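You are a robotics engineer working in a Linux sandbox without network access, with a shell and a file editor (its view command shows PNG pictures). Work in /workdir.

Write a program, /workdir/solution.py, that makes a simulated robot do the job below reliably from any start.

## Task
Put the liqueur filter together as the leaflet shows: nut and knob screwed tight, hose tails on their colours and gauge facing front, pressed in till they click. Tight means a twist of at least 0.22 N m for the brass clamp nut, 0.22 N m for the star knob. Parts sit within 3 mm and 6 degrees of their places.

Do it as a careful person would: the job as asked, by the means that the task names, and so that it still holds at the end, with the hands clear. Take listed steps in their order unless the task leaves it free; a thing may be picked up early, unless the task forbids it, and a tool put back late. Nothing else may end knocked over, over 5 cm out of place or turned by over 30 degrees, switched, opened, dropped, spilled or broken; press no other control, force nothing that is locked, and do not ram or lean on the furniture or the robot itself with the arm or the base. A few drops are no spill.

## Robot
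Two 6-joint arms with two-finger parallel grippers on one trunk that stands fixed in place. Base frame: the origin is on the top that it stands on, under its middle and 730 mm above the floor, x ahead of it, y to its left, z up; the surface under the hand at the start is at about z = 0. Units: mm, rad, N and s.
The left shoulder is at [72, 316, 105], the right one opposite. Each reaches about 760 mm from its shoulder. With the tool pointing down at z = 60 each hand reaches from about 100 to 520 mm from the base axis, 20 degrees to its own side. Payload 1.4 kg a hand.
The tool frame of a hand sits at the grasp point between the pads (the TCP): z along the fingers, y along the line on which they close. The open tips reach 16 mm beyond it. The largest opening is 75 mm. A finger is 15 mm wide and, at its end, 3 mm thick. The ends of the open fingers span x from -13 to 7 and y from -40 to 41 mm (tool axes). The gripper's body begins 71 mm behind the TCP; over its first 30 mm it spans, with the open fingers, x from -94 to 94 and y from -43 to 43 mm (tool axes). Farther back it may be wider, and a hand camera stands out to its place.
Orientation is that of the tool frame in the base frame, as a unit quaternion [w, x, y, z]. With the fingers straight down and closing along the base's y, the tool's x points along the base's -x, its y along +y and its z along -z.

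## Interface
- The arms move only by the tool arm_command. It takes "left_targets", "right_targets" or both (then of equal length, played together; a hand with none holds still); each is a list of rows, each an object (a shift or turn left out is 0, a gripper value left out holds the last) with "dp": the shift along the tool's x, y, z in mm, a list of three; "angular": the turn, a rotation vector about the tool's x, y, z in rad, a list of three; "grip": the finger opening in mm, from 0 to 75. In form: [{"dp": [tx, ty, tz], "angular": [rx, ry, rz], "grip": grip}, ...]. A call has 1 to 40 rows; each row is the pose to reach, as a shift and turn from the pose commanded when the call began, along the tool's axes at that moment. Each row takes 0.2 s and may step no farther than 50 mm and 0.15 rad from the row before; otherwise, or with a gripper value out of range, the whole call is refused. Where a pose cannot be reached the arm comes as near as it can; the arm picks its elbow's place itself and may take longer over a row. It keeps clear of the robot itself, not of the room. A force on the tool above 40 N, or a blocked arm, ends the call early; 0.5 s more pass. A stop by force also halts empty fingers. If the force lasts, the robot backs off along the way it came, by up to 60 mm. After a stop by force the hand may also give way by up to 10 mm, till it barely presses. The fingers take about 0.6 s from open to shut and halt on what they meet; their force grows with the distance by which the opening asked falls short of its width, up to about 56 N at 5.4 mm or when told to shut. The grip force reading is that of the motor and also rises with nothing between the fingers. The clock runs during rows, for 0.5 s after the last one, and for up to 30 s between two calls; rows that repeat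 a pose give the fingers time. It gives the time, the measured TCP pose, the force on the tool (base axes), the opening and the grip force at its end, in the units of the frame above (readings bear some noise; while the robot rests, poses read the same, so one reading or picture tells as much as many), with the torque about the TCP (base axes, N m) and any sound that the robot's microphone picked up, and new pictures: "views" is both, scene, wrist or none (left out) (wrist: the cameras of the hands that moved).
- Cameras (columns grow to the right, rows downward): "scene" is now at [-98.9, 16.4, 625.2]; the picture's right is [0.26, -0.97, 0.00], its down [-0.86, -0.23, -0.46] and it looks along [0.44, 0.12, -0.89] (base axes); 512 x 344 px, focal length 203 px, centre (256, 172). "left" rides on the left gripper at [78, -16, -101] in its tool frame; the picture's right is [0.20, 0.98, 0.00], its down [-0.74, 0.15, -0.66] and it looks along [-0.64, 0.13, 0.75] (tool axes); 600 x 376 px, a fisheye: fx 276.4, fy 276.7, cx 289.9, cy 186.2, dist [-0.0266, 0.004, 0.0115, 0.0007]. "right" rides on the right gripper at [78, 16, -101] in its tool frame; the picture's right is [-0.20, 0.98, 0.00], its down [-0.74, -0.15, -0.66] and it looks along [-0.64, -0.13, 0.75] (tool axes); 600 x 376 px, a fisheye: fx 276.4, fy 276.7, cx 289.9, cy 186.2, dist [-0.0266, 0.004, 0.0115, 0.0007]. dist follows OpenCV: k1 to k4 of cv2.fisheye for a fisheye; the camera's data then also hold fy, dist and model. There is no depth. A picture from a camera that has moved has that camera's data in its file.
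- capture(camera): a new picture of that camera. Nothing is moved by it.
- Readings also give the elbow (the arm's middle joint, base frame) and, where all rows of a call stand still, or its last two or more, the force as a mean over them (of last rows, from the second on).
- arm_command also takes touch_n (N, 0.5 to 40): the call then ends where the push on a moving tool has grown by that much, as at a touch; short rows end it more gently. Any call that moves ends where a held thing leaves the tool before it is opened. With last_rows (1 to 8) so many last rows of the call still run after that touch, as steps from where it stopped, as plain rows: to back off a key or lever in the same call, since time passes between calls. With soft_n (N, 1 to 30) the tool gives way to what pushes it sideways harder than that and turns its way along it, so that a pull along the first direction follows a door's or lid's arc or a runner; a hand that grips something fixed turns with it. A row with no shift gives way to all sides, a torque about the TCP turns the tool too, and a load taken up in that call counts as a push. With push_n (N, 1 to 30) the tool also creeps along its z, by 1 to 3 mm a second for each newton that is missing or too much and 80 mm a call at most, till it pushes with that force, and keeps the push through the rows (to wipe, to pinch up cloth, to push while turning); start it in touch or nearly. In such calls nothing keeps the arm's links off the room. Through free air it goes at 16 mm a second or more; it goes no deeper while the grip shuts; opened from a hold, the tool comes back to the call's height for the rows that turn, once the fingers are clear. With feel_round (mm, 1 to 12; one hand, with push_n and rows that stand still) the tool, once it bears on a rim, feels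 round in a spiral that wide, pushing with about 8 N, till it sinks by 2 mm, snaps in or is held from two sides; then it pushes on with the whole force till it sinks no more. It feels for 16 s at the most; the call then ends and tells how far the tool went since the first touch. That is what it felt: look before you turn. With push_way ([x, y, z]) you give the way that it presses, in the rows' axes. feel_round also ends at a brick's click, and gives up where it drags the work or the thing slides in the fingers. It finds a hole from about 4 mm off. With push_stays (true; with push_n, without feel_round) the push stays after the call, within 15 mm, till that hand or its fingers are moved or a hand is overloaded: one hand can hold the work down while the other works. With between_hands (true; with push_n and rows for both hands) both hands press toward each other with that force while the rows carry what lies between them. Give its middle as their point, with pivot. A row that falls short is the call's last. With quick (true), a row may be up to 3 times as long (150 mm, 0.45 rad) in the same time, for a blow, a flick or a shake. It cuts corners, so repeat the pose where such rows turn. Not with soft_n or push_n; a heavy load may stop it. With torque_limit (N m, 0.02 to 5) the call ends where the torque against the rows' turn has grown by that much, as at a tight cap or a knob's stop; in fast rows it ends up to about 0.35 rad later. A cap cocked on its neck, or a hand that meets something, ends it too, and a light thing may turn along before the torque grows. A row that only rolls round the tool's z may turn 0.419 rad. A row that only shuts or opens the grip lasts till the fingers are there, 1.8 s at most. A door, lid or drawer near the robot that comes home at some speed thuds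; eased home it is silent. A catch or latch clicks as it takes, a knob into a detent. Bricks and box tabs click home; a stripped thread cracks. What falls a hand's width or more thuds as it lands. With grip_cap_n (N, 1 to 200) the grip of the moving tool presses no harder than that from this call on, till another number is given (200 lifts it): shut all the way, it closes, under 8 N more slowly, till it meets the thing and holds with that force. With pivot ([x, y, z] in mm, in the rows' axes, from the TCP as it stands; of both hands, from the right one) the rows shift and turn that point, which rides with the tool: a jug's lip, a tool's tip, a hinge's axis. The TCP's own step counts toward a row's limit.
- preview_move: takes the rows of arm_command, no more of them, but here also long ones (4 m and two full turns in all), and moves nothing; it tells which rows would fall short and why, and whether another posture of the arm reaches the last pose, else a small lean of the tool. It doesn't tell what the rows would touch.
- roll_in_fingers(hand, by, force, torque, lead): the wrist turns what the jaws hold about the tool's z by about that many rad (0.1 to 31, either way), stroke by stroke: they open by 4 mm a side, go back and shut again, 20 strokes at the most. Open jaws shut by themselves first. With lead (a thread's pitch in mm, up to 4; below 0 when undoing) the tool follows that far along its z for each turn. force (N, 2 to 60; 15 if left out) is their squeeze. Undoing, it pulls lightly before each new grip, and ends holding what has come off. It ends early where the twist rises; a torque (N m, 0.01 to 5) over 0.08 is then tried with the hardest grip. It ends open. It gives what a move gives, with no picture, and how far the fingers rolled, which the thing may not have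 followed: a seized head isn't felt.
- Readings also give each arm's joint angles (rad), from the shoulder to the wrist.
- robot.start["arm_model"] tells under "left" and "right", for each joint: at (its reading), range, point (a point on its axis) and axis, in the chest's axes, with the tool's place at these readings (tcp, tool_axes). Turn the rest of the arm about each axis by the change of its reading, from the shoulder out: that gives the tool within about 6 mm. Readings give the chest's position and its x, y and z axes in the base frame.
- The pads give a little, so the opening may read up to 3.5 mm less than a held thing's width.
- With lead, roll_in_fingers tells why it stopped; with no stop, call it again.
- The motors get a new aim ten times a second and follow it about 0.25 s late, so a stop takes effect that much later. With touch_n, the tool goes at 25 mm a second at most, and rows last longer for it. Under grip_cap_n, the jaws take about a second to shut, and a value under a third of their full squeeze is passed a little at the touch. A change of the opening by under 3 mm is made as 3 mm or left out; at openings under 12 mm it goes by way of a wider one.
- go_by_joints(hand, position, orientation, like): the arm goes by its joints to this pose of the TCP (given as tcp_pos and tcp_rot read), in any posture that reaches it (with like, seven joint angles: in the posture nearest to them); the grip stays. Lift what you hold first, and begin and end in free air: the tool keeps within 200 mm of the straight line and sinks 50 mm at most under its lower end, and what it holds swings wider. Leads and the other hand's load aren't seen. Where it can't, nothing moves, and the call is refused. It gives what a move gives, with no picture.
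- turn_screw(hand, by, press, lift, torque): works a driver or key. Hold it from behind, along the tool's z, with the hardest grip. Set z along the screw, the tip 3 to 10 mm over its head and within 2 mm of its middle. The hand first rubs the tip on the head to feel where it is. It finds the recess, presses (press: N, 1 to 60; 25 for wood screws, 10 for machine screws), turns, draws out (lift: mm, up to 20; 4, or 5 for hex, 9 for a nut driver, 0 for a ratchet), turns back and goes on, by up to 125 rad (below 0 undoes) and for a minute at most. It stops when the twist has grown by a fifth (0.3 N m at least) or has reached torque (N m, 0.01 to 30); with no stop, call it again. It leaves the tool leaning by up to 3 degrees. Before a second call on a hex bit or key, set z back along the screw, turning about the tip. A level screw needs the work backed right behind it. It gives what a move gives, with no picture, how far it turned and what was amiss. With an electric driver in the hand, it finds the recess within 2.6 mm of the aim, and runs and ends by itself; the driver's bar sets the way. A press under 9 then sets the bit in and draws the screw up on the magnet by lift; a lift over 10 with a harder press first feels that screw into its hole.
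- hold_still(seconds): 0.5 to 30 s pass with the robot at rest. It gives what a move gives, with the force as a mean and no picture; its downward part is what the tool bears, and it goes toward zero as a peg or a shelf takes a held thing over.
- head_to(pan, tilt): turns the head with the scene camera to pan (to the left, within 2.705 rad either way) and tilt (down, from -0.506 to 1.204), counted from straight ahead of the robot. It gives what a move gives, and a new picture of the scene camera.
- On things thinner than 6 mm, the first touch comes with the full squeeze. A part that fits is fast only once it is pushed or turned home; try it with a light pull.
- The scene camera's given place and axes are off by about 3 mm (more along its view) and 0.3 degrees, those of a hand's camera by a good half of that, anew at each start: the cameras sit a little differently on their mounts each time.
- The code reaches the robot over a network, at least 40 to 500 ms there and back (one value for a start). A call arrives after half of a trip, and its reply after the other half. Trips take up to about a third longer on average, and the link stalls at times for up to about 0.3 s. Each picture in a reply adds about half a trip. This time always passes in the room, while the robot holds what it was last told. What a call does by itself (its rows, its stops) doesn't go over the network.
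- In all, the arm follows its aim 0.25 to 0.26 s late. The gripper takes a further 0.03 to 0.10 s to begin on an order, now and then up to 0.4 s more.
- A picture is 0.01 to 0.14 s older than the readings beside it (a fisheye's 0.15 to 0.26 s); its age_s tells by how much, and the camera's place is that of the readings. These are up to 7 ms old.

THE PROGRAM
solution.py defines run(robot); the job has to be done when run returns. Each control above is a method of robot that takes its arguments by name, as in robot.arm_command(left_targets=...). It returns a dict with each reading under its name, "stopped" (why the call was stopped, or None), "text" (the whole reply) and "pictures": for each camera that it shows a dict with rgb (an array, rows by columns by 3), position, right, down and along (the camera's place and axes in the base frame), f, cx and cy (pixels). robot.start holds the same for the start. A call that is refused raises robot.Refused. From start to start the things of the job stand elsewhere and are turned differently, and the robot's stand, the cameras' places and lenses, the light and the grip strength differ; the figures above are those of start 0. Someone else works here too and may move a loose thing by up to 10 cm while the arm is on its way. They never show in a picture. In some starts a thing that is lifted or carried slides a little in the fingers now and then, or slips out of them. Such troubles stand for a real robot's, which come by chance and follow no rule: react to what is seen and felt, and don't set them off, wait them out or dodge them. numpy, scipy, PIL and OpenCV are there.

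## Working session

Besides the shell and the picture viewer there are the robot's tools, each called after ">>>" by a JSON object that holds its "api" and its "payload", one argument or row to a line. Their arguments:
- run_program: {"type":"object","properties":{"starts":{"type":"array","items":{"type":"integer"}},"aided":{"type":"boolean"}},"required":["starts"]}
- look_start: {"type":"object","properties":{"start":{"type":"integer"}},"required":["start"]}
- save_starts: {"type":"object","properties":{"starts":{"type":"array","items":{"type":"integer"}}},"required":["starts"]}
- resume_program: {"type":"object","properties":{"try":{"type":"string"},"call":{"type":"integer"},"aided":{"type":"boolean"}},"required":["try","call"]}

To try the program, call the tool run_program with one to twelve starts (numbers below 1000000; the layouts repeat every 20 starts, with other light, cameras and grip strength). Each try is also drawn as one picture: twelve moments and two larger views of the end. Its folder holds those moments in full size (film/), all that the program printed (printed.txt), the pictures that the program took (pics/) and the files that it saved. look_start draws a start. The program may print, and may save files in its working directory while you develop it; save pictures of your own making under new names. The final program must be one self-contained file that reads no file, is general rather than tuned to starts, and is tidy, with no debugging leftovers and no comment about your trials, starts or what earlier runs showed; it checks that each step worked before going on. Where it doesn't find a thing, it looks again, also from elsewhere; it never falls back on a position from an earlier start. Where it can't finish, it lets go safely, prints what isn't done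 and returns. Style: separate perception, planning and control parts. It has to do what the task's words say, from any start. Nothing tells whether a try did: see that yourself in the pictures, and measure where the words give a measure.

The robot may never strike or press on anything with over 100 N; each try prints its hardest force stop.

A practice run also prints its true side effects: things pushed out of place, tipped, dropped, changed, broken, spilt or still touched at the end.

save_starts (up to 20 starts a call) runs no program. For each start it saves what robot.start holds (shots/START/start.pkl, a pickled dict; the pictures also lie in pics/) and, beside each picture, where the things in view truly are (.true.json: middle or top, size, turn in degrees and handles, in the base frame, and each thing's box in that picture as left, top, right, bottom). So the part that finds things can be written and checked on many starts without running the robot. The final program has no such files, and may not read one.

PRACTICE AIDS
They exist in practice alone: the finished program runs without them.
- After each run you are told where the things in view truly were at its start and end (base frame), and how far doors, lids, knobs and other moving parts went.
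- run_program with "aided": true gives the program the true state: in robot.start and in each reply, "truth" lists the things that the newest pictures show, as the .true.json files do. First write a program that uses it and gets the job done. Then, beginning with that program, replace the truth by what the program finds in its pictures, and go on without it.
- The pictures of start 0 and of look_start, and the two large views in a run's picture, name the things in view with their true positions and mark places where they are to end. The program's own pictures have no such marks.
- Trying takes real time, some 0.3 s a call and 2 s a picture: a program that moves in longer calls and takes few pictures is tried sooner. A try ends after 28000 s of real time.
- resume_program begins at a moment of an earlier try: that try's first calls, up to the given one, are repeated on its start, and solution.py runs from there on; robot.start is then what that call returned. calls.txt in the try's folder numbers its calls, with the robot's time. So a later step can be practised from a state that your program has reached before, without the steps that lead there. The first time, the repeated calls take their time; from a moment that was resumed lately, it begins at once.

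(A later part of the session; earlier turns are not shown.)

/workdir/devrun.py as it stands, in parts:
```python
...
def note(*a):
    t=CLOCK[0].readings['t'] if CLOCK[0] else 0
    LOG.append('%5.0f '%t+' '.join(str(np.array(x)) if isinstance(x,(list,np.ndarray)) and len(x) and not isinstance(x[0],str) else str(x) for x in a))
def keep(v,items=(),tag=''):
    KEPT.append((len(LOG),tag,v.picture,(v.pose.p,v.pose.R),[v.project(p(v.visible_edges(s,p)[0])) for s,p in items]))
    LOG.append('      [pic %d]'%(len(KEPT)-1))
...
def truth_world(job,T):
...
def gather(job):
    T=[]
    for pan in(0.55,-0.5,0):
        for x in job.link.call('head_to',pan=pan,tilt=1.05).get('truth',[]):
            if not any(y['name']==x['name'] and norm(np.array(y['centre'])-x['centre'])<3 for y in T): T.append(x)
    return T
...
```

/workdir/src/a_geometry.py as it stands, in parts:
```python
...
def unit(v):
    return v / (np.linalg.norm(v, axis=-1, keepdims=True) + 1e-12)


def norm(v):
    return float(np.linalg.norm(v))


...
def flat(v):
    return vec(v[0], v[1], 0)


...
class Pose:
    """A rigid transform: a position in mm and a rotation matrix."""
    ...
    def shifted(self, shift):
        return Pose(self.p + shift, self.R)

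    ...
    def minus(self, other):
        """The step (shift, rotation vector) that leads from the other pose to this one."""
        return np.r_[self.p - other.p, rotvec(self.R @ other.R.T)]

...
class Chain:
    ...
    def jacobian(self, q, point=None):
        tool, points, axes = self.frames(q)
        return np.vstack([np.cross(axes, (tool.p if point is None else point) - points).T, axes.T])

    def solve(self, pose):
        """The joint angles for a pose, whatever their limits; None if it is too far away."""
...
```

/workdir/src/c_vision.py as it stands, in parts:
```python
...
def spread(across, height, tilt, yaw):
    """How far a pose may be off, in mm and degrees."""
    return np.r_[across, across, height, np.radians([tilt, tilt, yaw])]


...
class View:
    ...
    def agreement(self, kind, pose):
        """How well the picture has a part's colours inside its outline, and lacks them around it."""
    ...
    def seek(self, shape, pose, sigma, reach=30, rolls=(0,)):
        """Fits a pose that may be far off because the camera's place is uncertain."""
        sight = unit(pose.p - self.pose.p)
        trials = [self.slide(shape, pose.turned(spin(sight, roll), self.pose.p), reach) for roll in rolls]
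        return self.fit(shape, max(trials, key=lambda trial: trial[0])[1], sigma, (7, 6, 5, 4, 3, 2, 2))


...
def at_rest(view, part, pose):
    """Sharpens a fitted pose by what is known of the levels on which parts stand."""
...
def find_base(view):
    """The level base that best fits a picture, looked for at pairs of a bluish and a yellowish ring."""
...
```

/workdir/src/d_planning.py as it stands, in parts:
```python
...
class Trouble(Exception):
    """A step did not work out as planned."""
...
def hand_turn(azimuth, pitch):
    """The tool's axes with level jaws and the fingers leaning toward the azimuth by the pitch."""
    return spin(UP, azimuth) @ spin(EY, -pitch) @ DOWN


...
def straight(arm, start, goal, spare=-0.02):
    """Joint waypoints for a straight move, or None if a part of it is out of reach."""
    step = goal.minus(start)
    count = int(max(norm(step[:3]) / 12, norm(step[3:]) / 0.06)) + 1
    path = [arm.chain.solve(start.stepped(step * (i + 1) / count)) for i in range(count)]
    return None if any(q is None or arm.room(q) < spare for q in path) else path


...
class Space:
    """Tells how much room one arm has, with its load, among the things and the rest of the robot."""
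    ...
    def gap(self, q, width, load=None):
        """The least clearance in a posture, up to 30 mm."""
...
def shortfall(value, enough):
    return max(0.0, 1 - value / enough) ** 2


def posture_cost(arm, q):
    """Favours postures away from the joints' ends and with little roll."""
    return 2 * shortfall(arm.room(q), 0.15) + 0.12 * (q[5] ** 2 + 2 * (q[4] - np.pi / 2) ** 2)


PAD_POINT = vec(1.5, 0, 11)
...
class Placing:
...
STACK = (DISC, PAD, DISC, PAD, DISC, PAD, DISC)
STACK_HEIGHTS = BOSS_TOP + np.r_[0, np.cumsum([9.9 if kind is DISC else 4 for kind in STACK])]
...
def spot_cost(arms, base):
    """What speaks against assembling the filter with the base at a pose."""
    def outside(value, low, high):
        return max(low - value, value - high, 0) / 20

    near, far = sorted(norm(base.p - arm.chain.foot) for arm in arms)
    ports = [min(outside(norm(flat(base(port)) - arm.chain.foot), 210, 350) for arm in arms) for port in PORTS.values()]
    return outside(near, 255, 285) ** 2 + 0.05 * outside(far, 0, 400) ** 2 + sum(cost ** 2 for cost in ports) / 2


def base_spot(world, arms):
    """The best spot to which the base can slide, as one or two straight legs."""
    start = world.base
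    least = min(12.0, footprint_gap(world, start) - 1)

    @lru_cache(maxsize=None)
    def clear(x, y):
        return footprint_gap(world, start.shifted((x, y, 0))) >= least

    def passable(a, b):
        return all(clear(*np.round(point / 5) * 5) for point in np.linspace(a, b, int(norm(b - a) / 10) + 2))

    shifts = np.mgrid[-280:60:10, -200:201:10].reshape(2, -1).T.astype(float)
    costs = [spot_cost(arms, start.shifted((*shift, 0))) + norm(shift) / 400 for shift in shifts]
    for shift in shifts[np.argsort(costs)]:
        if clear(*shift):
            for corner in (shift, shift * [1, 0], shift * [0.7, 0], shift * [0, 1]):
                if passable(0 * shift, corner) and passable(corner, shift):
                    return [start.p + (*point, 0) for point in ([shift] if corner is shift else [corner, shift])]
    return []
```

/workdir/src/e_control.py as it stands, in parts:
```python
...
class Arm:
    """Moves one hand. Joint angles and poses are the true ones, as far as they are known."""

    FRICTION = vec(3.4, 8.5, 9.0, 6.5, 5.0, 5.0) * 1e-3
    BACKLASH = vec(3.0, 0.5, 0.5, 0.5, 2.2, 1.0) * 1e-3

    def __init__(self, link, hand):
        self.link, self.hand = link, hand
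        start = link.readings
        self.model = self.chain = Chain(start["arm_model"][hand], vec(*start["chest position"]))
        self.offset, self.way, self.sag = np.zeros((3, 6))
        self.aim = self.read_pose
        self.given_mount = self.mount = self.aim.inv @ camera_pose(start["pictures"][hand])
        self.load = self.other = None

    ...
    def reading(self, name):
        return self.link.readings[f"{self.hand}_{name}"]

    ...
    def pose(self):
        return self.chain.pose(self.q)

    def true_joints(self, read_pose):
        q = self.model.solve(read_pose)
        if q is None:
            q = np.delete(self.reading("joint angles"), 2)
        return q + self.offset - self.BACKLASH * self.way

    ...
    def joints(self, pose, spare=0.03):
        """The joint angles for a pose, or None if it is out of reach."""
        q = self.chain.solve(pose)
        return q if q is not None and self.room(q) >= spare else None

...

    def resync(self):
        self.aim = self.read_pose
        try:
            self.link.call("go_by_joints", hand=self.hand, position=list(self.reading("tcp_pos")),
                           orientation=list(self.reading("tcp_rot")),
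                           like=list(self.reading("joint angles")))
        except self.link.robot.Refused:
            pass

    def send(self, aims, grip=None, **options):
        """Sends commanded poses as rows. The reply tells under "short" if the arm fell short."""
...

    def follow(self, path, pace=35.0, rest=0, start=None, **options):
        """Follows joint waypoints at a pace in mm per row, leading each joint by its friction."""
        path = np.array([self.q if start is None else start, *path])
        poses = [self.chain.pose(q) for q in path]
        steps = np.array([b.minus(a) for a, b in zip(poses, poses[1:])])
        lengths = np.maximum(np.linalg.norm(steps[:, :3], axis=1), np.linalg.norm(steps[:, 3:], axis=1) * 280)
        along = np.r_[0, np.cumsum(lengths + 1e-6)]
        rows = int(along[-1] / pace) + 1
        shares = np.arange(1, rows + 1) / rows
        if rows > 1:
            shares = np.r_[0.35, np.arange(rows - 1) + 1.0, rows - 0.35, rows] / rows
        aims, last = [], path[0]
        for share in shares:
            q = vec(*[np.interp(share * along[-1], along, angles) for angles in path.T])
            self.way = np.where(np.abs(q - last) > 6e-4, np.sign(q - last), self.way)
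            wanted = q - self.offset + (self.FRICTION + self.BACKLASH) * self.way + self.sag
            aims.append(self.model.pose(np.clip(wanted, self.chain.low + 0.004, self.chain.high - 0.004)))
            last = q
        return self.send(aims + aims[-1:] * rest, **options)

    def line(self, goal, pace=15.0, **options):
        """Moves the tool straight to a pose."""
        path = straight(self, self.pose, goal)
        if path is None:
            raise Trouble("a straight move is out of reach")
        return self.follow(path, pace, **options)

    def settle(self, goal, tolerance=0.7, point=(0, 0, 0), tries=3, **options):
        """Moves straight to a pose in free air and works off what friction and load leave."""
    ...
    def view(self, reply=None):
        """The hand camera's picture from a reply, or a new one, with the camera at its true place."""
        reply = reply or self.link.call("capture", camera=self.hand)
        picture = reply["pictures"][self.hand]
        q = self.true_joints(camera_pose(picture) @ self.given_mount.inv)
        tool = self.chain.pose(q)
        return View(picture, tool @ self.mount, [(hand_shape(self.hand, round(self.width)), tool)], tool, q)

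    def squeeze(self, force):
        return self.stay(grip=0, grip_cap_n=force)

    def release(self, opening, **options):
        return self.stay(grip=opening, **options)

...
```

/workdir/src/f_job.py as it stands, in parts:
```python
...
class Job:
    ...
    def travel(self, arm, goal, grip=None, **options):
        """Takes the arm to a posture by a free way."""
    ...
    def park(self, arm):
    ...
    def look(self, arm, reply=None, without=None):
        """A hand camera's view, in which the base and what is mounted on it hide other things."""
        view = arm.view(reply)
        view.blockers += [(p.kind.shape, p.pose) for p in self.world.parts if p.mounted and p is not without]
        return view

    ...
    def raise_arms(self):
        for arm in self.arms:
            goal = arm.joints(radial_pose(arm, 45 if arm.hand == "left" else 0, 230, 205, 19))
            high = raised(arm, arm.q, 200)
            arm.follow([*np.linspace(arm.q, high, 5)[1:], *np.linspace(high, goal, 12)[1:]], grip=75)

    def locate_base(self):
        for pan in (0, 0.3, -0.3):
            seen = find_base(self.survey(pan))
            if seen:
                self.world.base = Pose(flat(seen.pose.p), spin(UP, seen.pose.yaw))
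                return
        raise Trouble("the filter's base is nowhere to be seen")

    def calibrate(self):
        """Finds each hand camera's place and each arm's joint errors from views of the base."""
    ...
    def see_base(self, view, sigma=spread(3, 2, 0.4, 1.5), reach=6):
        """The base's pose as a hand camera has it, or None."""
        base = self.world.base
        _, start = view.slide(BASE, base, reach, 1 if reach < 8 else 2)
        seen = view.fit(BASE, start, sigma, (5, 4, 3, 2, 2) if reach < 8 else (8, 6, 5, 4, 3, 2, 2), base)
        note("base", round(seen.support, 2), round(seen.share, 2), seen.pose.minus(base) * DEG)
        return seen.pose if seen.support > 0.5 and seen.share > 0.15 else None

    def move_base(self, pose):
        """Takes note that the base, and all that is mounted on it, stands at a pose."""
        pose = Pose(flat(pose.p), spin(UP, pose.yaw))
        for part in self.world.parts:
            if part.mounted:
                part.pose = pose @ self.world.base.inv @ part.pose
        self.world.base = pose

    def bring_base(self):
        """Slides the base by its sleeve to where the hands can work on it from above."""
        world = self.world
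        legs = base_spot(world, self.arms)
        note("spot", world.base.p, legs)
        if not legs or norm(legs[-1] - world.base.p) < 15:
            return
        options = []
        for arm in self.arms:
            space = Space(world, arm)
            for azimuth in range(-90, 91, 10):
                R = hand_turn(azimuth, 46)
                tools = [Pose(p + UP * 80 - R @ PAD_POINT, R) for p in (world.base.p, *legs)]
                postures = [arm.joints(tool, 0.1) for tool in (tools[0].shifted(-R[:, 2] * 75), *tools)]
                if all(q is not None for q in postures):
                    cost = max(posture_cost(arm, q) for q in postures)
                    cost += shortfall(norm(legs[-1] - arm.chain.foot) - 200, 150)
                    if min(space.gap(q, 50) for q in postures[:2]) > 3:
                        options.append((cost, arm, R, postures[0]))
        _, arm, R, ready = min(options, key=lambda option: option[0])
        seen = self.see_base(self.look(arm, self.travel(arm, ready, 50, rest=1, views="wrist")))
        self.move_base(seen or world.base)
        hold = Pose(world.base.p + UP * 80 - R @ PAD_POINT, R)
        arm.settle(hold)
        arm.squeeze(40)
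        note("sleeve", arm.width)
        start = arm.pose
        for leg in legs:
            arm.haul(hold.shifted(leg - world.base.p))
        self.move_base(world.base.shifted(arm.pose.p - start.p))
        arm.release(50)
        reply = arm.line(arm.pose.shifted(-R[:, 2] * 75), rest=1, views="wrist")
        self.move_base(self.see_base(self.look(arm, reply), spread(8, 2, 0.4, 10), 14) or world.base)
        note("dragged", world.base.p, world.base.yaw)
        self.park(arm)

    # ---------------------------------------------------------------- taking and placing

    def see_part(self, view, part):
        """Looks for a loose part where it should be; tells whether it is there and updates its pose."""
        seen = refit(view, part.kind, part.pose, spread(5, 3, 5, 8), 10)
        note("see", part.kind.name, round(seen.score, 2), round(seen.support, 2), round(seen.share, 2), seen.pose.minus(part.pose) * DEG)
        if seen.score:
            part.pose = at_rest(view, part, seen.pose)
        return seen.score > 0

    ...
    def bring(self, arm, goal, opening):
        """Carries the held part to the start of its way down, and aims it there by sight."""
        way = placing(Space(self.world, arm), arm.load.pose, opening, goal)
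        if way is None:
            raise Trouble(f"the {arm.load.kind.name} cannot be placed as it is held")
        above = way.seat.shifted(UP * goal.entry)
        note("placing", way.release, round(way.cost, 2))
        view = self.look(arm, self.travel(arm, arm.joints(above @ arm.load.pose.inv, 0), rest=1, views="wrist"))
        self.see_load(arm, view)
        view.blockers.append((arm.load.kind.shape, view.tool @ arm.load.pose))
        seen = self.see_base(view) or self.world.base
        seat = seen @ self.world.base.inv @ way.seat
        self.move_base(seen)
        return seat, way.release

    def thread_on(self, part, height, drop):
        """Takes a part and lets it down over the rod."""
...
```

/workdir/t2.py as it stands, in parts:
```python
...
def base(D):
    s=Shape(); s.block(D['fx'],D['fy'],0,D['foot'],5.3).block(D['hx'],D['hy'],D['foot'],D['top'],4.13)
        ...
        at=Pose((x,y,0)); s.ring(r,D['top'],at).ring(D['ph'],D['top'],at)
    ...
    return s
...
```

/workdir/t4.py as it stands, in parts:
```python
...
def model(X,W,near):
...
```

>>> {"api": "run_program", "payload": {
  "starts": [9],
  "aided": true
}}

```text
start 9: the program ran to its end; ended at 74 s after 25 calls; force stops 0; side effects: none; picture: runs/013_start9/film.png
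truly, at the start (base frame, mm): filter base middle [351.0, -2.0, 81.0], turned -88.0 degrees; drain disc middle [412.0, 420.0, 13.0], turned -80.0 degrees; filter pad middle [313.0, 381.0, 18.0], turned 90.0 degrees; drain disc middle [406.0, 334.0, 13.0], turned 68.0 degrees; filter pad middle [313.0, 291.0, 18.0], turned 90.0 degrees; drain disc middle [389.0, 201.0, 13.0], turned 90.0 degrees; filter pad middle [314.0, 201.0, 18.0], turned 90.0 degrees; drain disc middle [112.0, 418.0, 5.0], turned -10.0 degrees; bowl seal middle [383.0, -219.0, 19.0], turned 90.0 degrees; filter bowl middle [454.0, -325.0, 60.0], turned 15.0 degrees; brass clamp nut middle [223.0, 269.0, 15.0], turned 76.0 degrees; star knob middle [239.0, 201.0, 21.0], turned 90.0 degrees; blue hose tail middle [268.0, -211.0, 33.0], turned -90.0 degrees; yellow hose tail middle [239.0, -297.0, 20.0], turned 92.0 degrees; pressure gauge middle [268.0, -351.0, 44.0], turned -90.0 degrees; bowl board middle [353.0, -281.0, 10.0], turned -90.0 degrees
truly, at the end (base frame, mm): filter base middle [246.0, 8.0, 81.0], turned -48.0 degrees; drain disc middle [412.0, 420.0, 13.0], turned -80.0 degrees; filter pad middle [313.0, 381.0, 18.0], turned 90.0 degrees; drain disc middle [406.0, 334.0, 13.0], turned 68.0 degrees; filter pad middle [313.0, 291.0, 18.0], turned 90.0 degrees; drain disc middle [389.0, 201.0, 13.0], turned 90.0 degrees; filter pad middle [314.0, 201.0, 18.0], turned 90.0 degrees; bowl seal middle [383.0, -219.0, 19.0], turned 90.0 degrees; filter bowl middle [454.0, -325.0, 60.0], turned 15.0 degrees; brass clamp nut middle [223.0, 269.0, 15.0], turned 76.0 degrees; star knob middle [239.0, 201.0, 21.0], turned 90.0 degrees; blue hose tail middle [268.0, -211.0, 33.0],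 turned -90.0 degrees; yellow hose tail middle [239.0, -297.0, 20.0], turned 92.0 degrees; pressure gauge middle [268.0, -351.0, 44.0], turned -90.0 degrees; bowl board middle [353.0, -281.0, 10.0], turned -90.0 degrees; disc board middle [313.0, 291.0, 11.0], turned -90.0 degrees
cpu 5
```

```bash
cd /workdir; tail -n 14 runs/013_start9/trace.txt | cut -c1-220; python3 show.py 013s9:all 4 360
```

```text
11 37.8 arm_ r n8  -> p[205.4 -51.6 208.1] w75.1 g0 F[1.2 1.4 2. ] T[-0.07, -0.04, 0.08]  
12 40.5 arm_ r n8  -> p[369.7 -79.5 223.8] w75.1 g0 F[-1.5 -0.2 -0.9] T[-0.03, 0.06, 0.04]  
13 45.1 arm_ r n14  -> p[ 268.3 -396.2  203.5] w75.1 g0 F[1.  1.  0.9] T[-0.07, -0.05, -0.01]  
14 50.4 arm_ l n19  -> p[321.7  55.  129.7] w50.0 g0 F[-0.3  0.3  1.2] T[0.02, 0.07, 0.06]  
15 53.1 arm_ l n8  -> p[349.9   9.   77.9] w50.0 g0 F[-0.8  0.7 -0.8] T[0.07, 0.02, -0.04]  
16 54.2 arm_ l n1  -> p[351.    7.7  79.3] w50.0 g0 F[ 0.1  0.9 -1. ] T[-0.01, 0.03, -0.01]  
17 57.0 arm_ l n1 {'grip_cap_n': 40} -> p[350.8   6.6  80.2] w15.9 g32 F[-0.2  0.1  0. ] T[-0.07, 0.16, -0.09]  
18 61.5 arm_ l n20  -> p[166.4  -3.5  77.1] w0.0 g42 F[ 0.7 -0.5 -1.1] T[0.01, 0.01, -0.01] stopped in row 17 (left hand): the held thing left the tool; the commanded pose is now the measured one {'stopped in row 17 (lef
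19 62.6 go_b l n0  -> p[166.9  -3.4  77. ] w0.0 g42 F[0.1 1.  0.2] T[-0.01, -0.03, -0.02]  
20 capture
21 64.5 arm_ l n2  -> p[166.9  -3.2  77.2] w0.0 g42 F[ 0.3 -1.7  0.9] T[-0.01, 0.02, -0.05]  
22 66.0 arm_ l n1  -> p[166.5  -2.9  76.8] w49.7 g0 F[ 0.9 -0.7 -0.1] T[0.03, -0.01, 0.0]  
23 68.5 arm_ l n8  -> p[141.1  41.8 130.3] w49.7 g0 F[ 1.1 -0.7 -1.7] T[-0.03, 0.01, -0.05]  
24 73.3 arm_ l n18  -> p[217.7 451.9 197.8] w49.7 g0 F[-0.3 -0.9 -1.4] T[0.04, 0.01, 0.01]  
```

View /workdir/v/a.png

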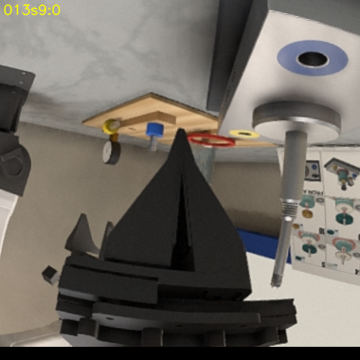

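```bash
cd /workdir; cat > solution.py <<'E'
import sys; sys.path.insert(0,"/workdir")
from devrun import *
def haul(self,goal):
    s=self.pose; job=JOB[0]; b=job.world.base
    n=int(norm(goal.p-s.p)/25)+2
    for i in range(1,n+1):
        t=s.shifted(unit(goal.p-s.p)*25*i); path=straight(self,self.chain.pose(self.true_joints(self.aim)),t)
        r=self.follow(path,12,start=path[0],rest=1,views='wrist'); v=self.view(r)
        g=v.seek(BASE,b,spread(30,10,10,20),40,range(-8,9,4)); b=g.pose
        note(i,self.pose.p-s.p,self.width,self.reading('ft_force'),'base %.2f'%g.support,b.p,'yaw %.1f tilt %.1f'%(b.yaw,b.tilt)); keep(v,[(BASE,b)])
        if r['short']: break
    self.follow([self.q],rest=1)
Arm.haul=haul; JOB=[]
@guarded
def run(job):
    JOB.append(job)
    job.raise_arms(); truth_world(job,gather(job)); job.locate_base(); job.calibrate(); job.bring_base()
E
```

```text
(no output)
```

>>> {"api": "run_program", "payload": {
  "starts": [9],
  "aided": true
}}

```text
start 9: the program ran to its end; ended at 83 s after 30 calls; force stops 0; side effects: none; picture: runs/014_start9/film.png
truly, at the start (base frame, mm): filter base middle [351.0, -2.0, 81.0], turned -88.0 degrees; drain disc middle [412.0, 420.0, 13.0], turned -80.0 degrees; filter pad middle [313.0, 381.0, 18.0], turned 90.0 degrees; drain disc middle [406.0, 334.0, 13.0], turned 68.0 degrees; filter pad middle [313.0, 291.0, 18.0], turned 90.0 degrees; drain disc middle [389.0, 201.0, 13.0], turned 90.0 degrees; filter pad middle [314.0, 201.0, 18.0], turned 90.0 degrees; drain disc middle [112.0, 418.0, 5.0], turned -10.0 degrees; bowl seal middle [383.0, -219.0, 19.0], turned 90.0 degrees; filter bowl middle [454.0, -325.0, 60.0], turned 15.0 degrees; brass clamp nut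 middle [223.0, 269.0, 15.0], turned 76.0 degrees; star knob middle [239.0, 201.0, 21.0], turned 90.0 degrees; blue hose tail middle [268.0, -211.0, 33.0], turned -90.0 degrees; yellow hose tail middle [239.0, -297.0, 20.0], turned 92.0 degrees; pressure gauge middle [268.0, -351.0, 44.0], turned -90.0 degrees; bowl board middle [353.0, -281.0, 10.0], turned -90.0 degrees
truly, at the end (base frame, mm): filter base middle [267.0, 12.0, 81.0], turned -56.0 degrees; drain disc middle [412.0, 420.0, 13.0], turned -80.0 degrees; filter pad middle [313.0, 381.0, 18.0], turned 90.0 degrees; drain disc middle [406.0, 334.0, 13.0], turned 68.0 degrees; filter pad middle [313.0, 291.0, 18.0], turned 90.0 degrees; drain disc middle [389.0, 201.0, 13.0], turned 90.0 degrees; filter pad middle [314.0, 201.0, 18.0], turned 90.0 degrees; bowl seal middle [383.0, -219.0, 19.0], turned 90.0 degrees; filter bowl middle [454.0, -325.0, 60.0], turned 15.0 degrees; brass clamp nut middle [223.0, 269.0, 15.0], turned 76.0 degrees; star knob middle [239.0, 201.0, 21.0], turned 90.0 degrees; blue hose tail middle [268.0, -211.0, 33.0], turned -90.0 degrees; yellow hose tail middle [239.0, -297.0, 20.0], turned 92.0 degrees; pressure gauge middle [268.0, -351.0, 44.0], turned -90.0 degrees; bowl board middle [353.0, -281.0, 10.0], turned -90.0 degrees; disc board middle [313.0, 291.0, 11.0], turned -90.0 degrees
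cpu 6
```

```bash
cd /workdir; grep -v pic runs/014_start9/log.txt | tail -n 14 | cut -c1-220; python3 show.py 014s9:all 5 300 200
```

```text
   41 cal right 0.66 0.73
   46 errors [-0.1 -0.2 -0.2 -2.5  0.9 -0.4] [-10.2  -1.8   1.9]
   46 errors [ 0.  -0.2  0.   3.2  0.1 -2.1] [13.   1.3 -2.5]
   46 spot [353.1  -2.7   0. ] [[163.1 -22.7   0. ]]
   51 base 0.76 0.78 [ 0.5 -0.9  0.5  0.1 -0.  -0. ]
   59 sleeve 15.9
   61 1 [-2.2  0.4  0.1] 16.2 [10.7 -2.6 -0.6] base 0.74 [352.3  -4.    1.1] yaw -88.2 tilt 0.1
   63 2 [-13.7   5.   -0.1] 16.5 [14.  -2.9  0.6] base 0.38 [349.   -6.4  -0.1] yaw -87.9 tilt 0.5
   65 3 [-34.8  12.   -0.4] 17.3 [15.2  1.6 -0.8] base 0.22 [368.7  15.2   4.4] yaw -79.1 tilt 1.9
   67 4 [-56.4  16.3  -0.6] 17.3 [16.6  1.6  1.1] base 0.23 [392.   41.2  24.4] yaw -67.2 tilt 10.4
   69 5 [-78.3  17.7  -1. ] 17.6 [15.   4.6  0.5] base 0.26 [391.7  72.6  16.6] yaw -61.5 tilt 4.2
   72 6 [-147.1   -8.4   -4.8] 0.0 [ 0.   0.6 -0.4] base 0.32 [389.   75.5   4.3] yaw -58.0 tilt 1.7
   78 base 0.14 0.76 [ 4.4  8.  -2.1 -0.2  0.2  1.6]
   78 dragged [206.2 -11.1   0. ] -87.84052579933143
```

View /workdir/v/a.png

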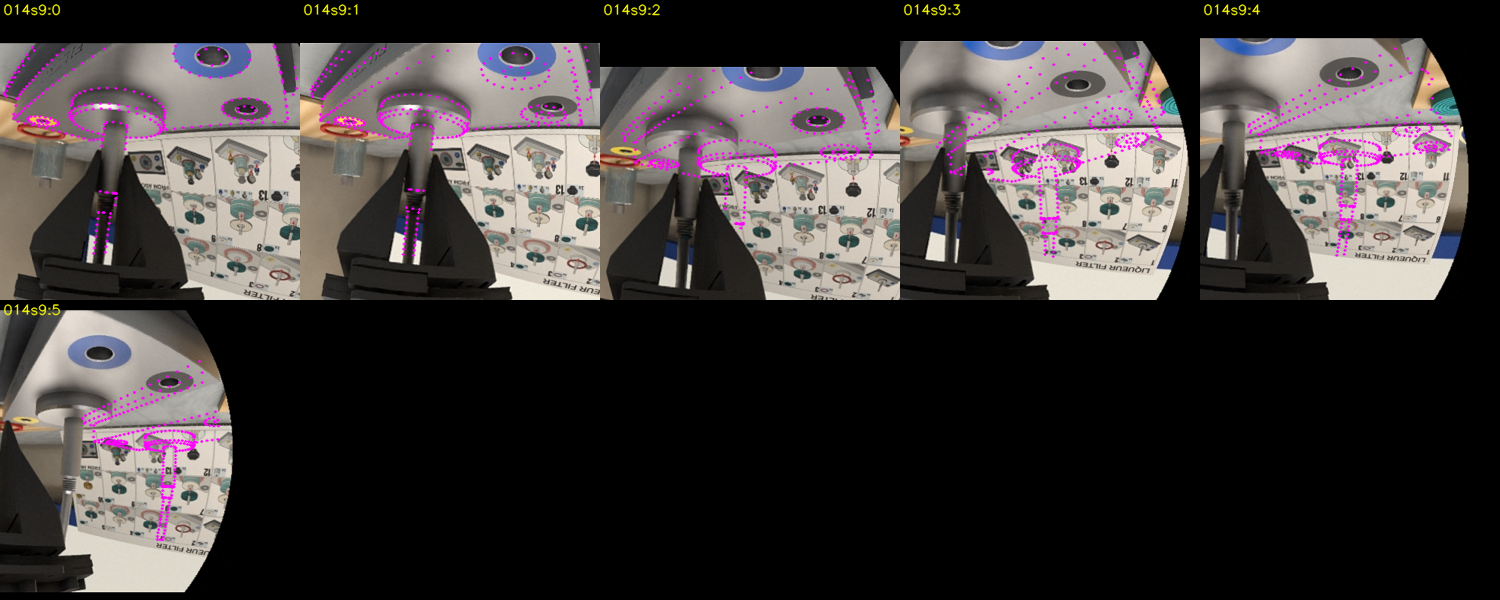

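```bash
cd /workdir; python3 - <<'E'
s=open('src/e_control.py').read()
a=s.index("    def follow("); b=s.index("    def line(")
s=s[:a]+'''    def follow(self, path, pace=35.0, rest=0, push=(0, 0, 0), **options):
        """Follows joint waypoints at a pace in mm per row.

        Each joint is led by its friction, and by what it gives under the force with which
        the tool is to push at the end.
        """
        path = np.array([self.q, *path])
        poses = [self.chain.pose(q) for q in path]
        steps = np.array([b.minus(a) for a, b in zip(poses, poses[1:])])
        lengths = np.maximum(np.linalg.norm(steps[:, :3], axis=1), np.linalg.norm(steps[:, 3:], axis=1) * 280)
        along, growth = np.r_[0, np.cumsum(lengths + 1e-6)], vec(*push) - self.push
        rows = int(max(along[-1] / pace, norm(growth) / 3)) + 1
        shares = np.arange(1, rows + 1) / rows
        if rows > 1:
            shares = np.r_[0.35, np.arange(rows - 1) + 1.0, rows - 0.35, rows] / rows
        aims, last = [], path[0]
        for share in shares:
            q = vec(*[np.interp(share * along[-1], along, angles) for angles in path.T])
            self.way = np.where(np.abs(q - last) > 6e-4, np.sign(q - last), self.way)
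            wanted = q - self.offset + (self.FRICTION + self.BACKLASH) * self.way + self.sag
            wanted += (self.push + growth * share) @ self.chain.jacobian(q)[:3] / self.STIFFNESS
            aims.append(self.model.pose(np.clip(wanted, self.chain.low + 0.004, self.chain.high - 0.004)))
            last = q
        self.push = vec(*push)
        return self.send(aims + aims[-1:] * rest, **options)

'''+s[b:]
a=s.index("    def haul(")
s=s[:a]+'''    def relax(self):
        """Takes back any push and stays where the tool is."""
        return self.follow([self.q])

    def haul(self, goal):
        """Draws a gripped thing over the table and tells whether it is still in the hand."""
        pull = unit(flat(goal.p - self.pose.p)) * 11
        self.follow([self.q], push=pull)
        for _ in range(12):
            rest = flat(goal.p - self.pose.p)
            if norm(rest) < 4:
                break
            stage = goal.shifted(unit(rest) * min(0, 60 - norm(rest)))
            if self.line(stage, 12, push=pull, rest=1)["short"]:
                return False
            note("haul", pull, self.pose.minus(stage) * DEG, self.width, self.reading("ft_force"), np.round((np.r_[self.reading("ft_force"), 1000 * np.array(self.reading("wrist_torque"))] @ self.chain.jacobian(self.q)) / (self.model.solve(self.aim) - self.model.solve(self.read_pose)) / 1000))
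            pull = pull + 0.3 * flat(stage.p - self.pose.p)
            pull *= min(1, 28 / norm(pull))
        self.relax()
        return True
'''
s=s.replace('''    BACKLASH =''','''    STIFFNESS = vec(80, 80, 80, 10, 10, 10) * 1e3
    BACKLASH =''').replace("        self.aim = self.read_pose\n        self.given","        self.aim, self.push = self.read_pose, np.zeros(3)\n        self.given")
s=s.replace("    def resync(self):\n        self.aim = self.read_pose","    def resync(self):\n        self.aim, self.push = self.read_pose, np.zeros(3)")
open('src/e_control.py','w').write(s)

s=open('src/f_job.py').read()
a=s.index("    def bring_base("); b=s.index("    # ---------------------------------------------------------------- taking")
s=s[:a]+'''    def bring_base(self):
        """Slides the base by its sleeve to where the hands can work on it from above."""
        world = self.world
        for _ in range(5):
            spot, gain = base_spot(world, self.arms)
            note("spot", world.base.p, world.base.yaw, spot, gain)
            if gain < 0.5:
                return
            arm, R = haul_grip(world, self.arms, spot)
            self.park(arm.other)

            def hold():
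                return Pose(world.base.p + UP * 76 - R @ PAD_POINT, R)

            ready = arm.joints(hold().shifted(-R[:, 2] * 75), 0)
            self.move_base(self.see_base(self.look(arm, self.travel(arm, ready, 50, rest=1, views="wrist"))) or world.base)
            arm.settle(hold())
            arm.squeeze(200)
            start = arm.pose
            arm.haul(hold().shifted(spot - world.base.p))
            self.move_base(world.base.shifted(arm.pose.p - start.p))
            arm.release(50)
            view = self.look(arm, arm.line(arm.pose.shifted(-R[:, 2] * 75), rest=1, views="wrist"))
            seen = find_base(view)
            note("after", world.base.p, world.base.yaw, seen and (seen.pose.p, seen.pose.yaw, seen.support))
            self.move_base(seen.pose if seen else world.base)
            self.park(arm)
            if not seen:
                self.locate_base()

'''+s[b:]
open('src/f_job.py','w').write(s)

s=open('src/d_planning.py').read()
s=s.replace('''    """The best spot to which the base can slide, as one or two straight legs."""''','''    """The next stop on a free way to the best spot for the base, and how much better that spot is."""''')
a=s.index("                    return [start.p +")
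s=s[:a]+'''                    stop = corner if norm(corner) > 20 else shift
                    return start.p + (*stop, 0), spot_cost(arms, start) - spot_cost(arms, start.shifted((*shift, 0)))
    return start.p, 0.0


def haul_grip(world, arms, spot):
    """The arm and the tool's axes for sliding the base to a spot, with the pull along the pads."""
    options = []
    for arm in arms:
        space = Space(world, arm)
        for azimuth in range(-120, 121, 10):
            R = hand_turn(azimuth, 46)
            tools = [Pose(p + UP * 76 - R @ PAD_POINT, R) for p in (world.base.p, spot)]
            postures = [arm.joints(tool, 0.2) for tool in (tools[0].shifted(-R[:, 2] * 75), *tools)]
            if all(q is not None for q in postures) and min(space.gap(q, 50) for q in postures[:2]) > 3:
                cost = max(posture_cost(arm, q) for q in postures) + (R[:, 1] @ unit(spot - world.base.p)) ** 2
                options.append((cost + 2 * shortfall(norm(spot - arm.chain.foot) - 200, 150), arm, R))
    if not options:
        raise Trouble("the base is out of reach")
    return min(options, key=lambda option: option[0])[1:]
'''
open('src/d_planning.py','w').write(s)
E
cat > solution.py <<'E'
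import sys; sys.path.insert(0,"/workdir")
from devrun import *
@guarded
def run(job):
    job.raise_arms(); truth_world(job,gather(job)); job.locate_base(); job.calibrate(); job.bring_base()
E
```

```text
(no output)
```

>>> {"api": "run_program", "payload": {
  "starts": [9,5,13],
  "aided": true
}}

```text
start 9: the program ran to its end; ended at 179 s after 71 calls; force stops 0; side effects: none; picture: runs/015_start9/film.png
truly, at the start (base frame, mm): filter base middle [351.0, -2.0, 81.0], turned -88.0 degrees; drain disc middle [412.0, 420.0, 13.0], turned -80.0 degrees; filter pad middle [313.0, 381.0, 18.0], turned 90.0 degrees; drain disc middle [406.0, 334.0, 13.0], turned 68.0 degrees; filter pad middle [313.0, 291.0, 18.0], turned 90.0 degrees; drain disc middle [389.0, 201.0, 13.0], turned 90.0 degrees; filter pad middle [314.0, 201.0, 18.0], turned 90.0 degrees; drain disc middle [112.0, 418.0, 5.0], turned -10.0 degrees; bowl seal middle [383.0, -219.0, 19.0], turned 90.0 degrees; filter bowl middle [454.0, -325.0, 60.0], turned 15.0 degrees; brass clamp nut middle [223.0, 269.0, 15.0], turned 76.0 degrees; star knob middle [239.0, 201.0, 21.0], turned 90.0 degrees; blue hose tail middle [268.0, -211.0, 33.0], turned -90.0 degrees; yellow hose tail middle [239.0, -297.0, 20.0], turned 92.0 degrees; pressure gauge middle [268.0, -351.0, 44.0], turned -90.0 degrees; bowl board middle [353.0, -281.0, 10.0], turned -90.0 degrees
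truly, at the end (base frame, mm): filter base middle [166.0, -29.0, 81.0], turned -70.0 degrees; drain disc middle [412.0, 420.0, 13.0], turned -80.0 degrees; filter pad middle [313.0, 381.0, 18.0], turned 90.0 degrees; drain disc middle [406.0, 334.0, 13.0], turned 68.0 degrees; filter pad middle [313.0, 291.0, 18.0], turned 90.0 degrees; drain disc middle [389.0, 201.0, 13.0], turned 90.0 degrees; filter pad middle [314.0, 201.0, 18.0], turned 90.0 degrees; bowl seal middle [383.0, -219.0, 19.0], turned 90.0 degrees; filter bowl middle [454.0, -325.0, 60.0], turned 15.0 degrees; brass clamp nut middle [223.0, 269.0, 15.0], turned 76.0 degrees; star knob middle [239.0, 201.0, 21.0], turned 90.0 degrees; blue hose tail middle [268.0, -211.0, 33.0], turned -90.0 degrees; yellow hose tail middle [239.0, -297.0, 20.0], turned 92.0 degrees; pressure gauge middle [268.0, -351.0, 44.0], turned -90.0 degrees; bowl board middle [353.0, -281.0, 10.0], turned -90.0 degrees; disc board middle [313.0, 291.0, 11.0], turned -90.0 degrees
cpu 16

start 5: the program ran to its end; ended at 110 s after 42 calls; force stops 0; side effects: none; picture: runs/015_start5/film.png
truly, at the start (base frame, mm): filter base middle [407.0, -4.0, 81.0], turned 78.0 degrees; drain disc middle [401.0, 379.0, 13.0], turned 90.0 degrees; filter pad middle [326.0, 379.0, 18.0], turned 90.0 degrees; drain disc middle [401.0, 289.0, 13.0], turned 90.0 degrees; filter pad middle [326.0, 289.0, 18.0], turned 90.0 degrees; drain disc middle [412.0, 208.0, 13.0], turned -55.0 degrees; filter pad middle [326.0, 199.0, 18.0], turned 90.0 degrees; drain disc middle [213.0, 402.0, 12.0], turned -79.0 degrees; bowl seal middle [392.0, -238.0, 19.0], turned 86.0 degrees; filter bowl middle [446.0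, -406.0, 60.0], turned -98.0 degrees; brass clamp nut middle [251.0, 289.0, 15.0], turned 90.0 degrees; star knob middle [244.0, 167.0, 21.0], turned 161.0 degrees; blue hose tail middle [274.0, -173.0, 20.0], turned 33.0 degrees; yellow hose tail middle [272.0, -292.0, 33.0], turned -94.0 degrees; pressure gauge middle [219.0, -306.0, 17.0], turned 22.0 degrees; bowl board middle [357.0, -298.0, 10.0], turned -94.0 degrees
truly, at the end (base frame, mm): filter base middle [168.0, 22.0, 81.0], turned 72.0 degrees; drain disc middle [401.0, 379.0, 13.0], turned 90.0 degrees; filter pad middle [326.0, 379.0, 18.0], turned 90.0 degrees; drain disc middle [401.0, 289.0, 13.0], turned 90.0 degrees; filter pad middle [326.0, 289.0, 18.0], turned 90.0 degrees; drain disc middle [412.0, 208.0, 13.0], turned -55.0 degrees; filter pad middle [326.0, 199.0, 18.0], turned 90.0 degrees; drain disc middle [213.0, 402.0, 12.0], turned -79.0 degrees; bowl seal middle [392.0, -238.0, 19.0], turned 86.0 degrees; filter bowl middle [446.0, -406.0, 60.0], turned -98.0 degrees; brass clamp nut middle [251.0, 289.0, 15.0], turned 90.0 degrees; star knob middle [244.0, 167.0, 21.0], turned 161.0 degrees; blue hose tail middle [274.0, -173.0, 20.0], turned 33.0 degrees; yellow hose tail middle [272.0, -292.0, 33.0], turned -94.0 degrees; pressure gauge middle [219.0, -306.0, 17.0], turned 22.0 degrees; bowl board middle [357.0, -298.0, 10.0], turned -94.0 degrees
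cpu 9

start 13: the program ran to its end; ended at 99 s after 40 calls; force stops 0; side effects: none; picture: runs/015_start13/film.png
truly, at the start (base frame, mm): filter base middle [394.0, -189.0, 81.0], turned 95.0 degrees; drain disc middle [434.0, 204.0, 13.0], turned -97.0 degrees; filter pad middle [341.0, 202.0, 18.0], turned 89.0 degrees; drain disc middle [415.0, 111.0, 13.0], turned 89.0 degrees; filter pad middle [340.0, 112.0, 18.0], turned 89.0 degrees; drain disc middle [414.0, 21.0, 13.0], turned 89.0 degrees; filter pad middle [339.0, 22.0, 18.0], turned 89.0 degrees; drain disc middle [110.0, 131.0, 5.0], turned -129.0 degrees; bowl seal middle [356.0, -413.0, 19.0], turned 91.0 degrees; filter bowl middle [329.0, -588.0, 60.0], turned -119.0 degrees; brass clamp nut middle [265.0, 112.0, 15.0], turned 89.0 degrees; star knob middle [264.0, 22.0, 21.0], turned 89.0 degrees; blue hose tail middle [255.0, -351.0, 20.0], turned -64.0 degrees; yellow hose tail middle [243.0, -478.0, 33.0], turned -89.0 degrees; pressure gauge middle [244.0, -548.0, 44.0], turned -89.0 degrees; disc board middle [340.0, 112.0, 11.0], turned -91.0 degrees
truly, at the end (base frame, mm): filter base middle [283.0, -146.0, 81.0], turned 102.0 degrees; drain disc middle [433.0, 205.0, 13.0], turned -98.0 degrees; filter pad middle [340.0, 204.0, 18.0], turned 88.0 degrees; drain disc middle [413.0, 112.0, 13.0], turned 89.0 degrees; filter pad middle [338.0, 114.0, 18.0], turned 89.0 degrees; drain disc middle [411.0, 22.0, 13.0], turned 89.0 degrees; filter pad middle [335.0, 24.0, 18.0], turned 88.0 degrees; drain disc middle [110.0, 131.0, 5.0], turned -129.0 degrees; bowl seal middle [356.0, -413.0, 19.0], turned 91.0 degrees; filter bowl middle [329.0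, -588.0, 60.0], turned -119.0 degrees; brass clamp nut middle [263.0, 116.0, 15.0], turned 89.0 degrees; star knob middle [261.0, 26.0, 21.0], turned 89.0 degrees; blue hose tail middle [255.0, -351.0, 20.0], turned -64.0 degrees; yellow hose tail middle [243.0, -478.0, 33.0], turned -89.0 degrees; pressure gauge middle [244.0, -548.0, 44.0], turned -89.0 degrees; bowl board middle [328.0, -477.0, 10.0], turned -89.0 degrees
                        ~~~~~~~~~~~~~~^^
  File "/workdir/src/f_job.py", line 137, in bring_base
    self.park(arm)
    ~~~~~~~~~^^^^^
  File "/workdir/src/f_job.py", line 41, in park
    self.travel(arm, q)
    ~~~~~~~~~~~^^^^^^^^
  File "/workdir/src/f_job.py", line 19, in travel
    stops = space.route(arm.q, goal, width, arm.load)
  File "/workdir/src/d_planning.py", line 158, in route
    raise Trouble("there is no free way for the arm")
d_planning.Trouble: there is no free way for the arm

cpu 10
```

```bash
cd /workdir; for d in runs/015*; do echo $d; grep -v -e pic -e cal -e errors $d/log.txt | cut -c1-200; done
```

```text
runs/015_start13
   40 spot [ 395.9 -188.5    0. ] 95.12662103967358 [ 295.9 -138.5    0. ] 13.617033309185683
   47 base 0.76 0.86 [-0.7 -3.6  3.1 -0.5  0.3  0.4]
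   57 haul [-9.7  5.2  0. ] [ 20.8 -12.7  -2.1  -2.6  -2.7   0.4] 15.9 [ 17.1 -11.1  -0.3] [-76.  11. -90. -14. -11.  -2.]
   59 haul [-15.9   9.    0. ] [ 4.4 -4.6 -5.  -0.6  0.2 -0.3] 15.0 [ 18.  -10.   -0.8] [-77.  11. -71. -11. -13.   0.]
   65 after [224.5 -76.6   0. ] 95.51575910225397 None
   75 spot [ 326.  -150.4    0. ] 100.50981426918267 [ 166.  -150.4    0. ] 1.5579950352493044
   82 base 0.76 0.88 [ 2.2 -1.7  4.6 -0.6  0.2  0.1]
   92 haul [-11.    0.1   0. ] [29.6 -1.5 -4.4 -2.  -3.   4.7] 15.9 [17.3 -3.4 -0.2] [ -66.    7. -164.  -14.  -10.   32.]
   99 after [ 137.  -158.8    0. ] 100.60042889586353 None
  File "/workdir/devrun.py", line 43, in run
    try: body(job)
         ~~~~^^^^^
  File "solution.py", line 5, in run
                                                                                        ~~~~~~~~~~~~~~^^
  File "/workdir/src/f_job.py", line 137, in bring_base
    self.park(arm)
    ~~~~~~~~~^^^^^
  File "/workdir/src/f_job.py", line 41, in park
    self.travel(arm, q)
    ~~~~~~~~~~~^^^^^^^^
  File "/workdir/src/f_job.py", line 19, in travel
    stops = space.route(arm.q, goal, width, arm.load)
  File "/workdir/src/d_planning.py", line 158, in route
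    raise Trouble("there is no free way for the arm")
d_planning.Trouble: there is no free way for the arm

runs/015_start5
   43 spot [408.5  -4.2   0. ] 78.36634432107209 [148.5  -4.2   0. ] 96.88060018871226
   48 base 0.81 0.86 [ 1.1 -2.1  1.3 -0.4 -0.1  0.1]
   59 haul [-11.    0.1   0. ] [12.1  5.  -5.2 -0.4 -0.9  2.8] 15.6 [16.7  0.1  0. ] [ -73.   21. -116.  -14.  -11.   -4.]
   62 haul [-14.6  -1.4   0. ] [ 2.1  3.5 -6.9  0.7  0.2  1.3] 15.3 [16.1 -0.7  0.7] [ -69.   27. -114.  -15.   -9.   -4.]
   69 after [188.8 -14.    0. ] 78.4667727910031 (array([275. ,  -3. ,   0.9]), 82.55491989787976, 0.800192654132843)
   76 spot [275.  -3.   0.] 82.55491989787976 [155.  27.   0.] 17.314602336308834
   82 base 0.86 0.86 [-0.7  6.8  1.3  0.6  0.2 -0. ]
   92 haul [-10.8   2.2   0. ] [16.3 -7.6 -1.2  0.4 -2.7 -3.8] 15.6 [15.9 -7.   0.2] [-76. 601.  -8.   5. -12. -23.]
   95 haul [-15.7   4.5   0. ] [ 4.1 -4.  -1.6  0.3 -0.3 -2. ] 15.3 [16.4 -7.8 -0.2] [-75.  13. -37. -20. -10. -21.]
   96 haul [-16.9   5.7   0. ] [-0.8 -1.3 -2.4  0.3  0.1 -1. ] 15.3 [15.1 -7.3  1. ] [ -72. -337.  -34.  -15.   -9.  -16.]
  103 after [158.4  25.3   0. ] 82.53693737690041 (array([172.1,  23.3,   2.2]), 72.48166159483523, 0.6666949987411499)
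  110 spot [172.1  23.3   0. ] 72.48166159483523 [162.1  33.3   0. ] 0.3887246934839993
runs/015_start9
   45 spot [353.3  -3.2   0. ] -87.79092362056801 [163.3 -23.2   0. ] 39.7936484239666
   51 base 0.78 0.85 [ 0.1 -1.1  0.1  0.   0.1  0.3]
   62 haul [-10.9  -1.1   0. ] [14.3  5.6 -0.3  0.  -1.9  2.8] 15.4 [16.6 -0.7 -0.5] [ -66.    8. -149.  -16.  -10.    6.]
   65 haul [-15.2  -2.8   0. ] [ 7.1  4.6 -1.1 -0.2 -1.3  2.3] 15.4 [18.5  0.6 -0.8] [ -74.  -11. -348.  -16.  -10.  -14.]
   72 after [228.7 -12.    0. ] -87.52277926142898 (array([237.8, -12.6,   0.2]), -81.88235805555712, 0.7976385354995728)
   78 spot [237.8 -12.6   0. ] -81.88235805555712 [157.8 -22.6   0. ] 4.988317148570632
   83 base 0.8 0.86 [-0.4 -0.1  0.6 -0.1  0.5 -0.1]
   99 after [219. -11.   0.] -81.99086929462483 (array([220.5, -10.8,   0.3]), -80.14281216789824, 0.7800188064575195)
  105 spot [220.5 -10.8   0. ] -80.14281216789824 [150.5 -20.8   0. ] 3.6113705428486056
  110 base 0.78 0.84 [-0.2  0.3  0.6  0.1  0.4  0.1]
  121 haul [-10.9  -1.6   0. ] [12.9  7.2 -1.4 -0.5 -0.4  4.6] 15.4 [17.5  7.6  0. ] [-83. -53. -42. -25. -13.   2.]
  123 haul [-14.8  -3.8   0. ] [11.4  5.3 -1.6 -0.7 -0.1  3.8] 15.4 [19.3  9.1  0.3] [-78. -17. -52. -21. -11. -49.]
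  129 after [161.3 -15.3   0. ] -80.09232906054146 None
  139 spot [168.  -12.1   0. ] -69.47820063406705 [168.  -32.1   0. ] 0.690730484485417
  147 base 0.75 0.69 [ 2.4 -2.5  0.9  0.3  0.2 -0.2]
  157 haul [ -0.9 -11.    0. ] [-1.9 16.9  2.4  2.   1.1  1.6] 15.7 [-0.3 26.7 11. ] [-74. -72. -54. -12. -12.  11.]
  159 haul [ -0.4 -16.    0. ] [-1.9  8.2  2.3  1.2  1.1  0.9] 15.7 [ 1.6 19.9  2.2] [-75. -11. -82. -10. -12.   3.]
  160 haul [  0.2 -18.5   0. ] [-1.8  7.5  2.8  1.   1.1  0.9] 15.7 [ 2.1 23.   5.4] [-86. -92. -87.  -9. -14.   9.]
  161 haul [  0.7 -20.7   0. ] [-2.  -4.1  2.6 -1.3  0.8 -0.2] 15.7 [ 1. 16.  0.] [-69. -83. -73.  -8. -15.  -9.]
  163 haul [  1.3 -19.5   0. ] [-1.7 -3.8  2.4 -1.2  0.8 -0.2] 15.7 [-1.  19.8 -2.3] [ -62. -122.  -83.  -11.  -12.   -0.]
  164 haul [  1.9 -18.4   0. ] [-1.1 -3.6  2.2 -1.1  0.8 -0.2] 15.7 [ 0.7 10.2 -2.9] [-49. -55. -78.  -8. -15. -10.]
  171 after [169.1 -34.7   0. ] -69.70569388369428 None
  179 spot [166.5 -29.1   0. ] -70.0730458731043 [166.5 -29.1   0. ] 0.0
```

```bash
cd /workdir; python3 - <<'E'
s=open('src/e_control.py').read()
s=s.replace("vec(80, 80, 80, 10, 10, 10)","vec(78, 80, 80, 12, 10, 10)").replace("unit(flat(goal.p - self.pose.p)) * 11","unit(flat(goal.p - self.pose.p)) * 14")
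a=s.index(', np.round((np.r_[self.reading("ft_force")'); b=s.index('\n',a); s=s[:a]+')'+s[b:]
s=s.replace("for _ in range(12):\n            rest = flat(goal.p - self.pose.p)\n            if norm(rest) < 4:","for _ in range(int(norm(goal.p - self.pose.p) / 50) + 2):\n            rest = flat(goal.p - self.pose.p)\n            if norm(rest) < 8:")
open('src/e_control.py','w').write(s)
s=open('src/d_planning.py').read()
s=s.replace("Pose(p + UP * 76 - R @ PAD_POINT, R)","sleeve_hold(p, R)").replace("def haul_grip(",'''def sleeve_hold(spot, R):
    """The tool's pose that has the base's sleeve deep between the pads."""
    return Pose(spot + UP * 84 - R @ vec(-4, 0, -6), R)


def haul_grip(''')
s=s.replace("outside(near, 255, 285) ** 2 + 0.05 * outside(far, 0, 400) ** 2","outside(near, 245, 295) ** 2 + 0.03 * outside(far, 0, 420) ** 2").replace("norm(shift) / 400","norm(shift) / 200").replace("least = min(12.0,","least = min(18.0,")
open('src/d_planning.py','w').write(s)
s=open('src/f_job.py').read()
a=s.index("            def hold():"); b=s.index("    # ---------------------------------------------------------------- taking")
s=s[:a]+'''            ready = arm.joints(sleeve_hold(world.base.p, R).shifted(-R[:, 2] * 80), 0)
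            self.move_base(self.see_base(self.look(arm, self.travel(arm, ready, 50, rest=1, views="wrist"))) or world.base)
            arm.settle(sleeve_hold(world.base.p, R), 1.5)
            arm.squeeze(200)
            arm.haul(sleeve_hold(spot, R))
            note("hauled", arm.pose((-4, 0, -6)), arm.width)
            arm.release(60)
            arm.line(arm.pose.shifted(-R[:, 2] * 60 + UP * 60), 25)
            world.base = None
            self.park(arm)
            self.locate_base()

'''+s[b:]
s=s.replace("if gain < 0.5:","if gain < 1:")
s=s.replace('''        seen = self.see_base(view) or self.world.base
''','''        seen = self.see_base(view, spread(6, 2, 0.4, 3), 14)
        keep(view, [(BASE, seen or self.world.base)])
        if seen is None:
            raise Trouble("the base is not where it was")
''')
s=s.replace('''        if seen.score:
            part.pose = at_rest(view, part, seen.pose)
        return seen.score > 0''','''        note("colour", view.agreement(part.kind, seen.pose) if part.kind.colours else 0)
        if seen.support > 0.5:
            part.pose = at_rest(view, part, seen.pose)
        return seen.support > 0.5''')
open('src/f_job.py','w').write(s)
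E
cat > solution.py <<'E'
import sys; sys.path.insert(0,"/workdir")
from devrun import *
@guarded
def run(job):
    job.raise_arms(); truth_world(job,gather(job)); job.locate_base(); job.calibrate(); job.bring_base()
    def one(k): return min((p for p in job.world.parts if p.kind is k and not p.mounted),key=lambda p:p.pose.p[0])
    job.thread_on(one(SEAL),DECK,32)
    for k,h in zip(STACK,STACK_HEIGHTS): job.thread_on(one(k),h,max(SLEEVE_TOP+2-h,4))
    job.thread_on(one(NUT),STACK_HEIGHTS[-1],8)
E
```

```text
(no output)
```

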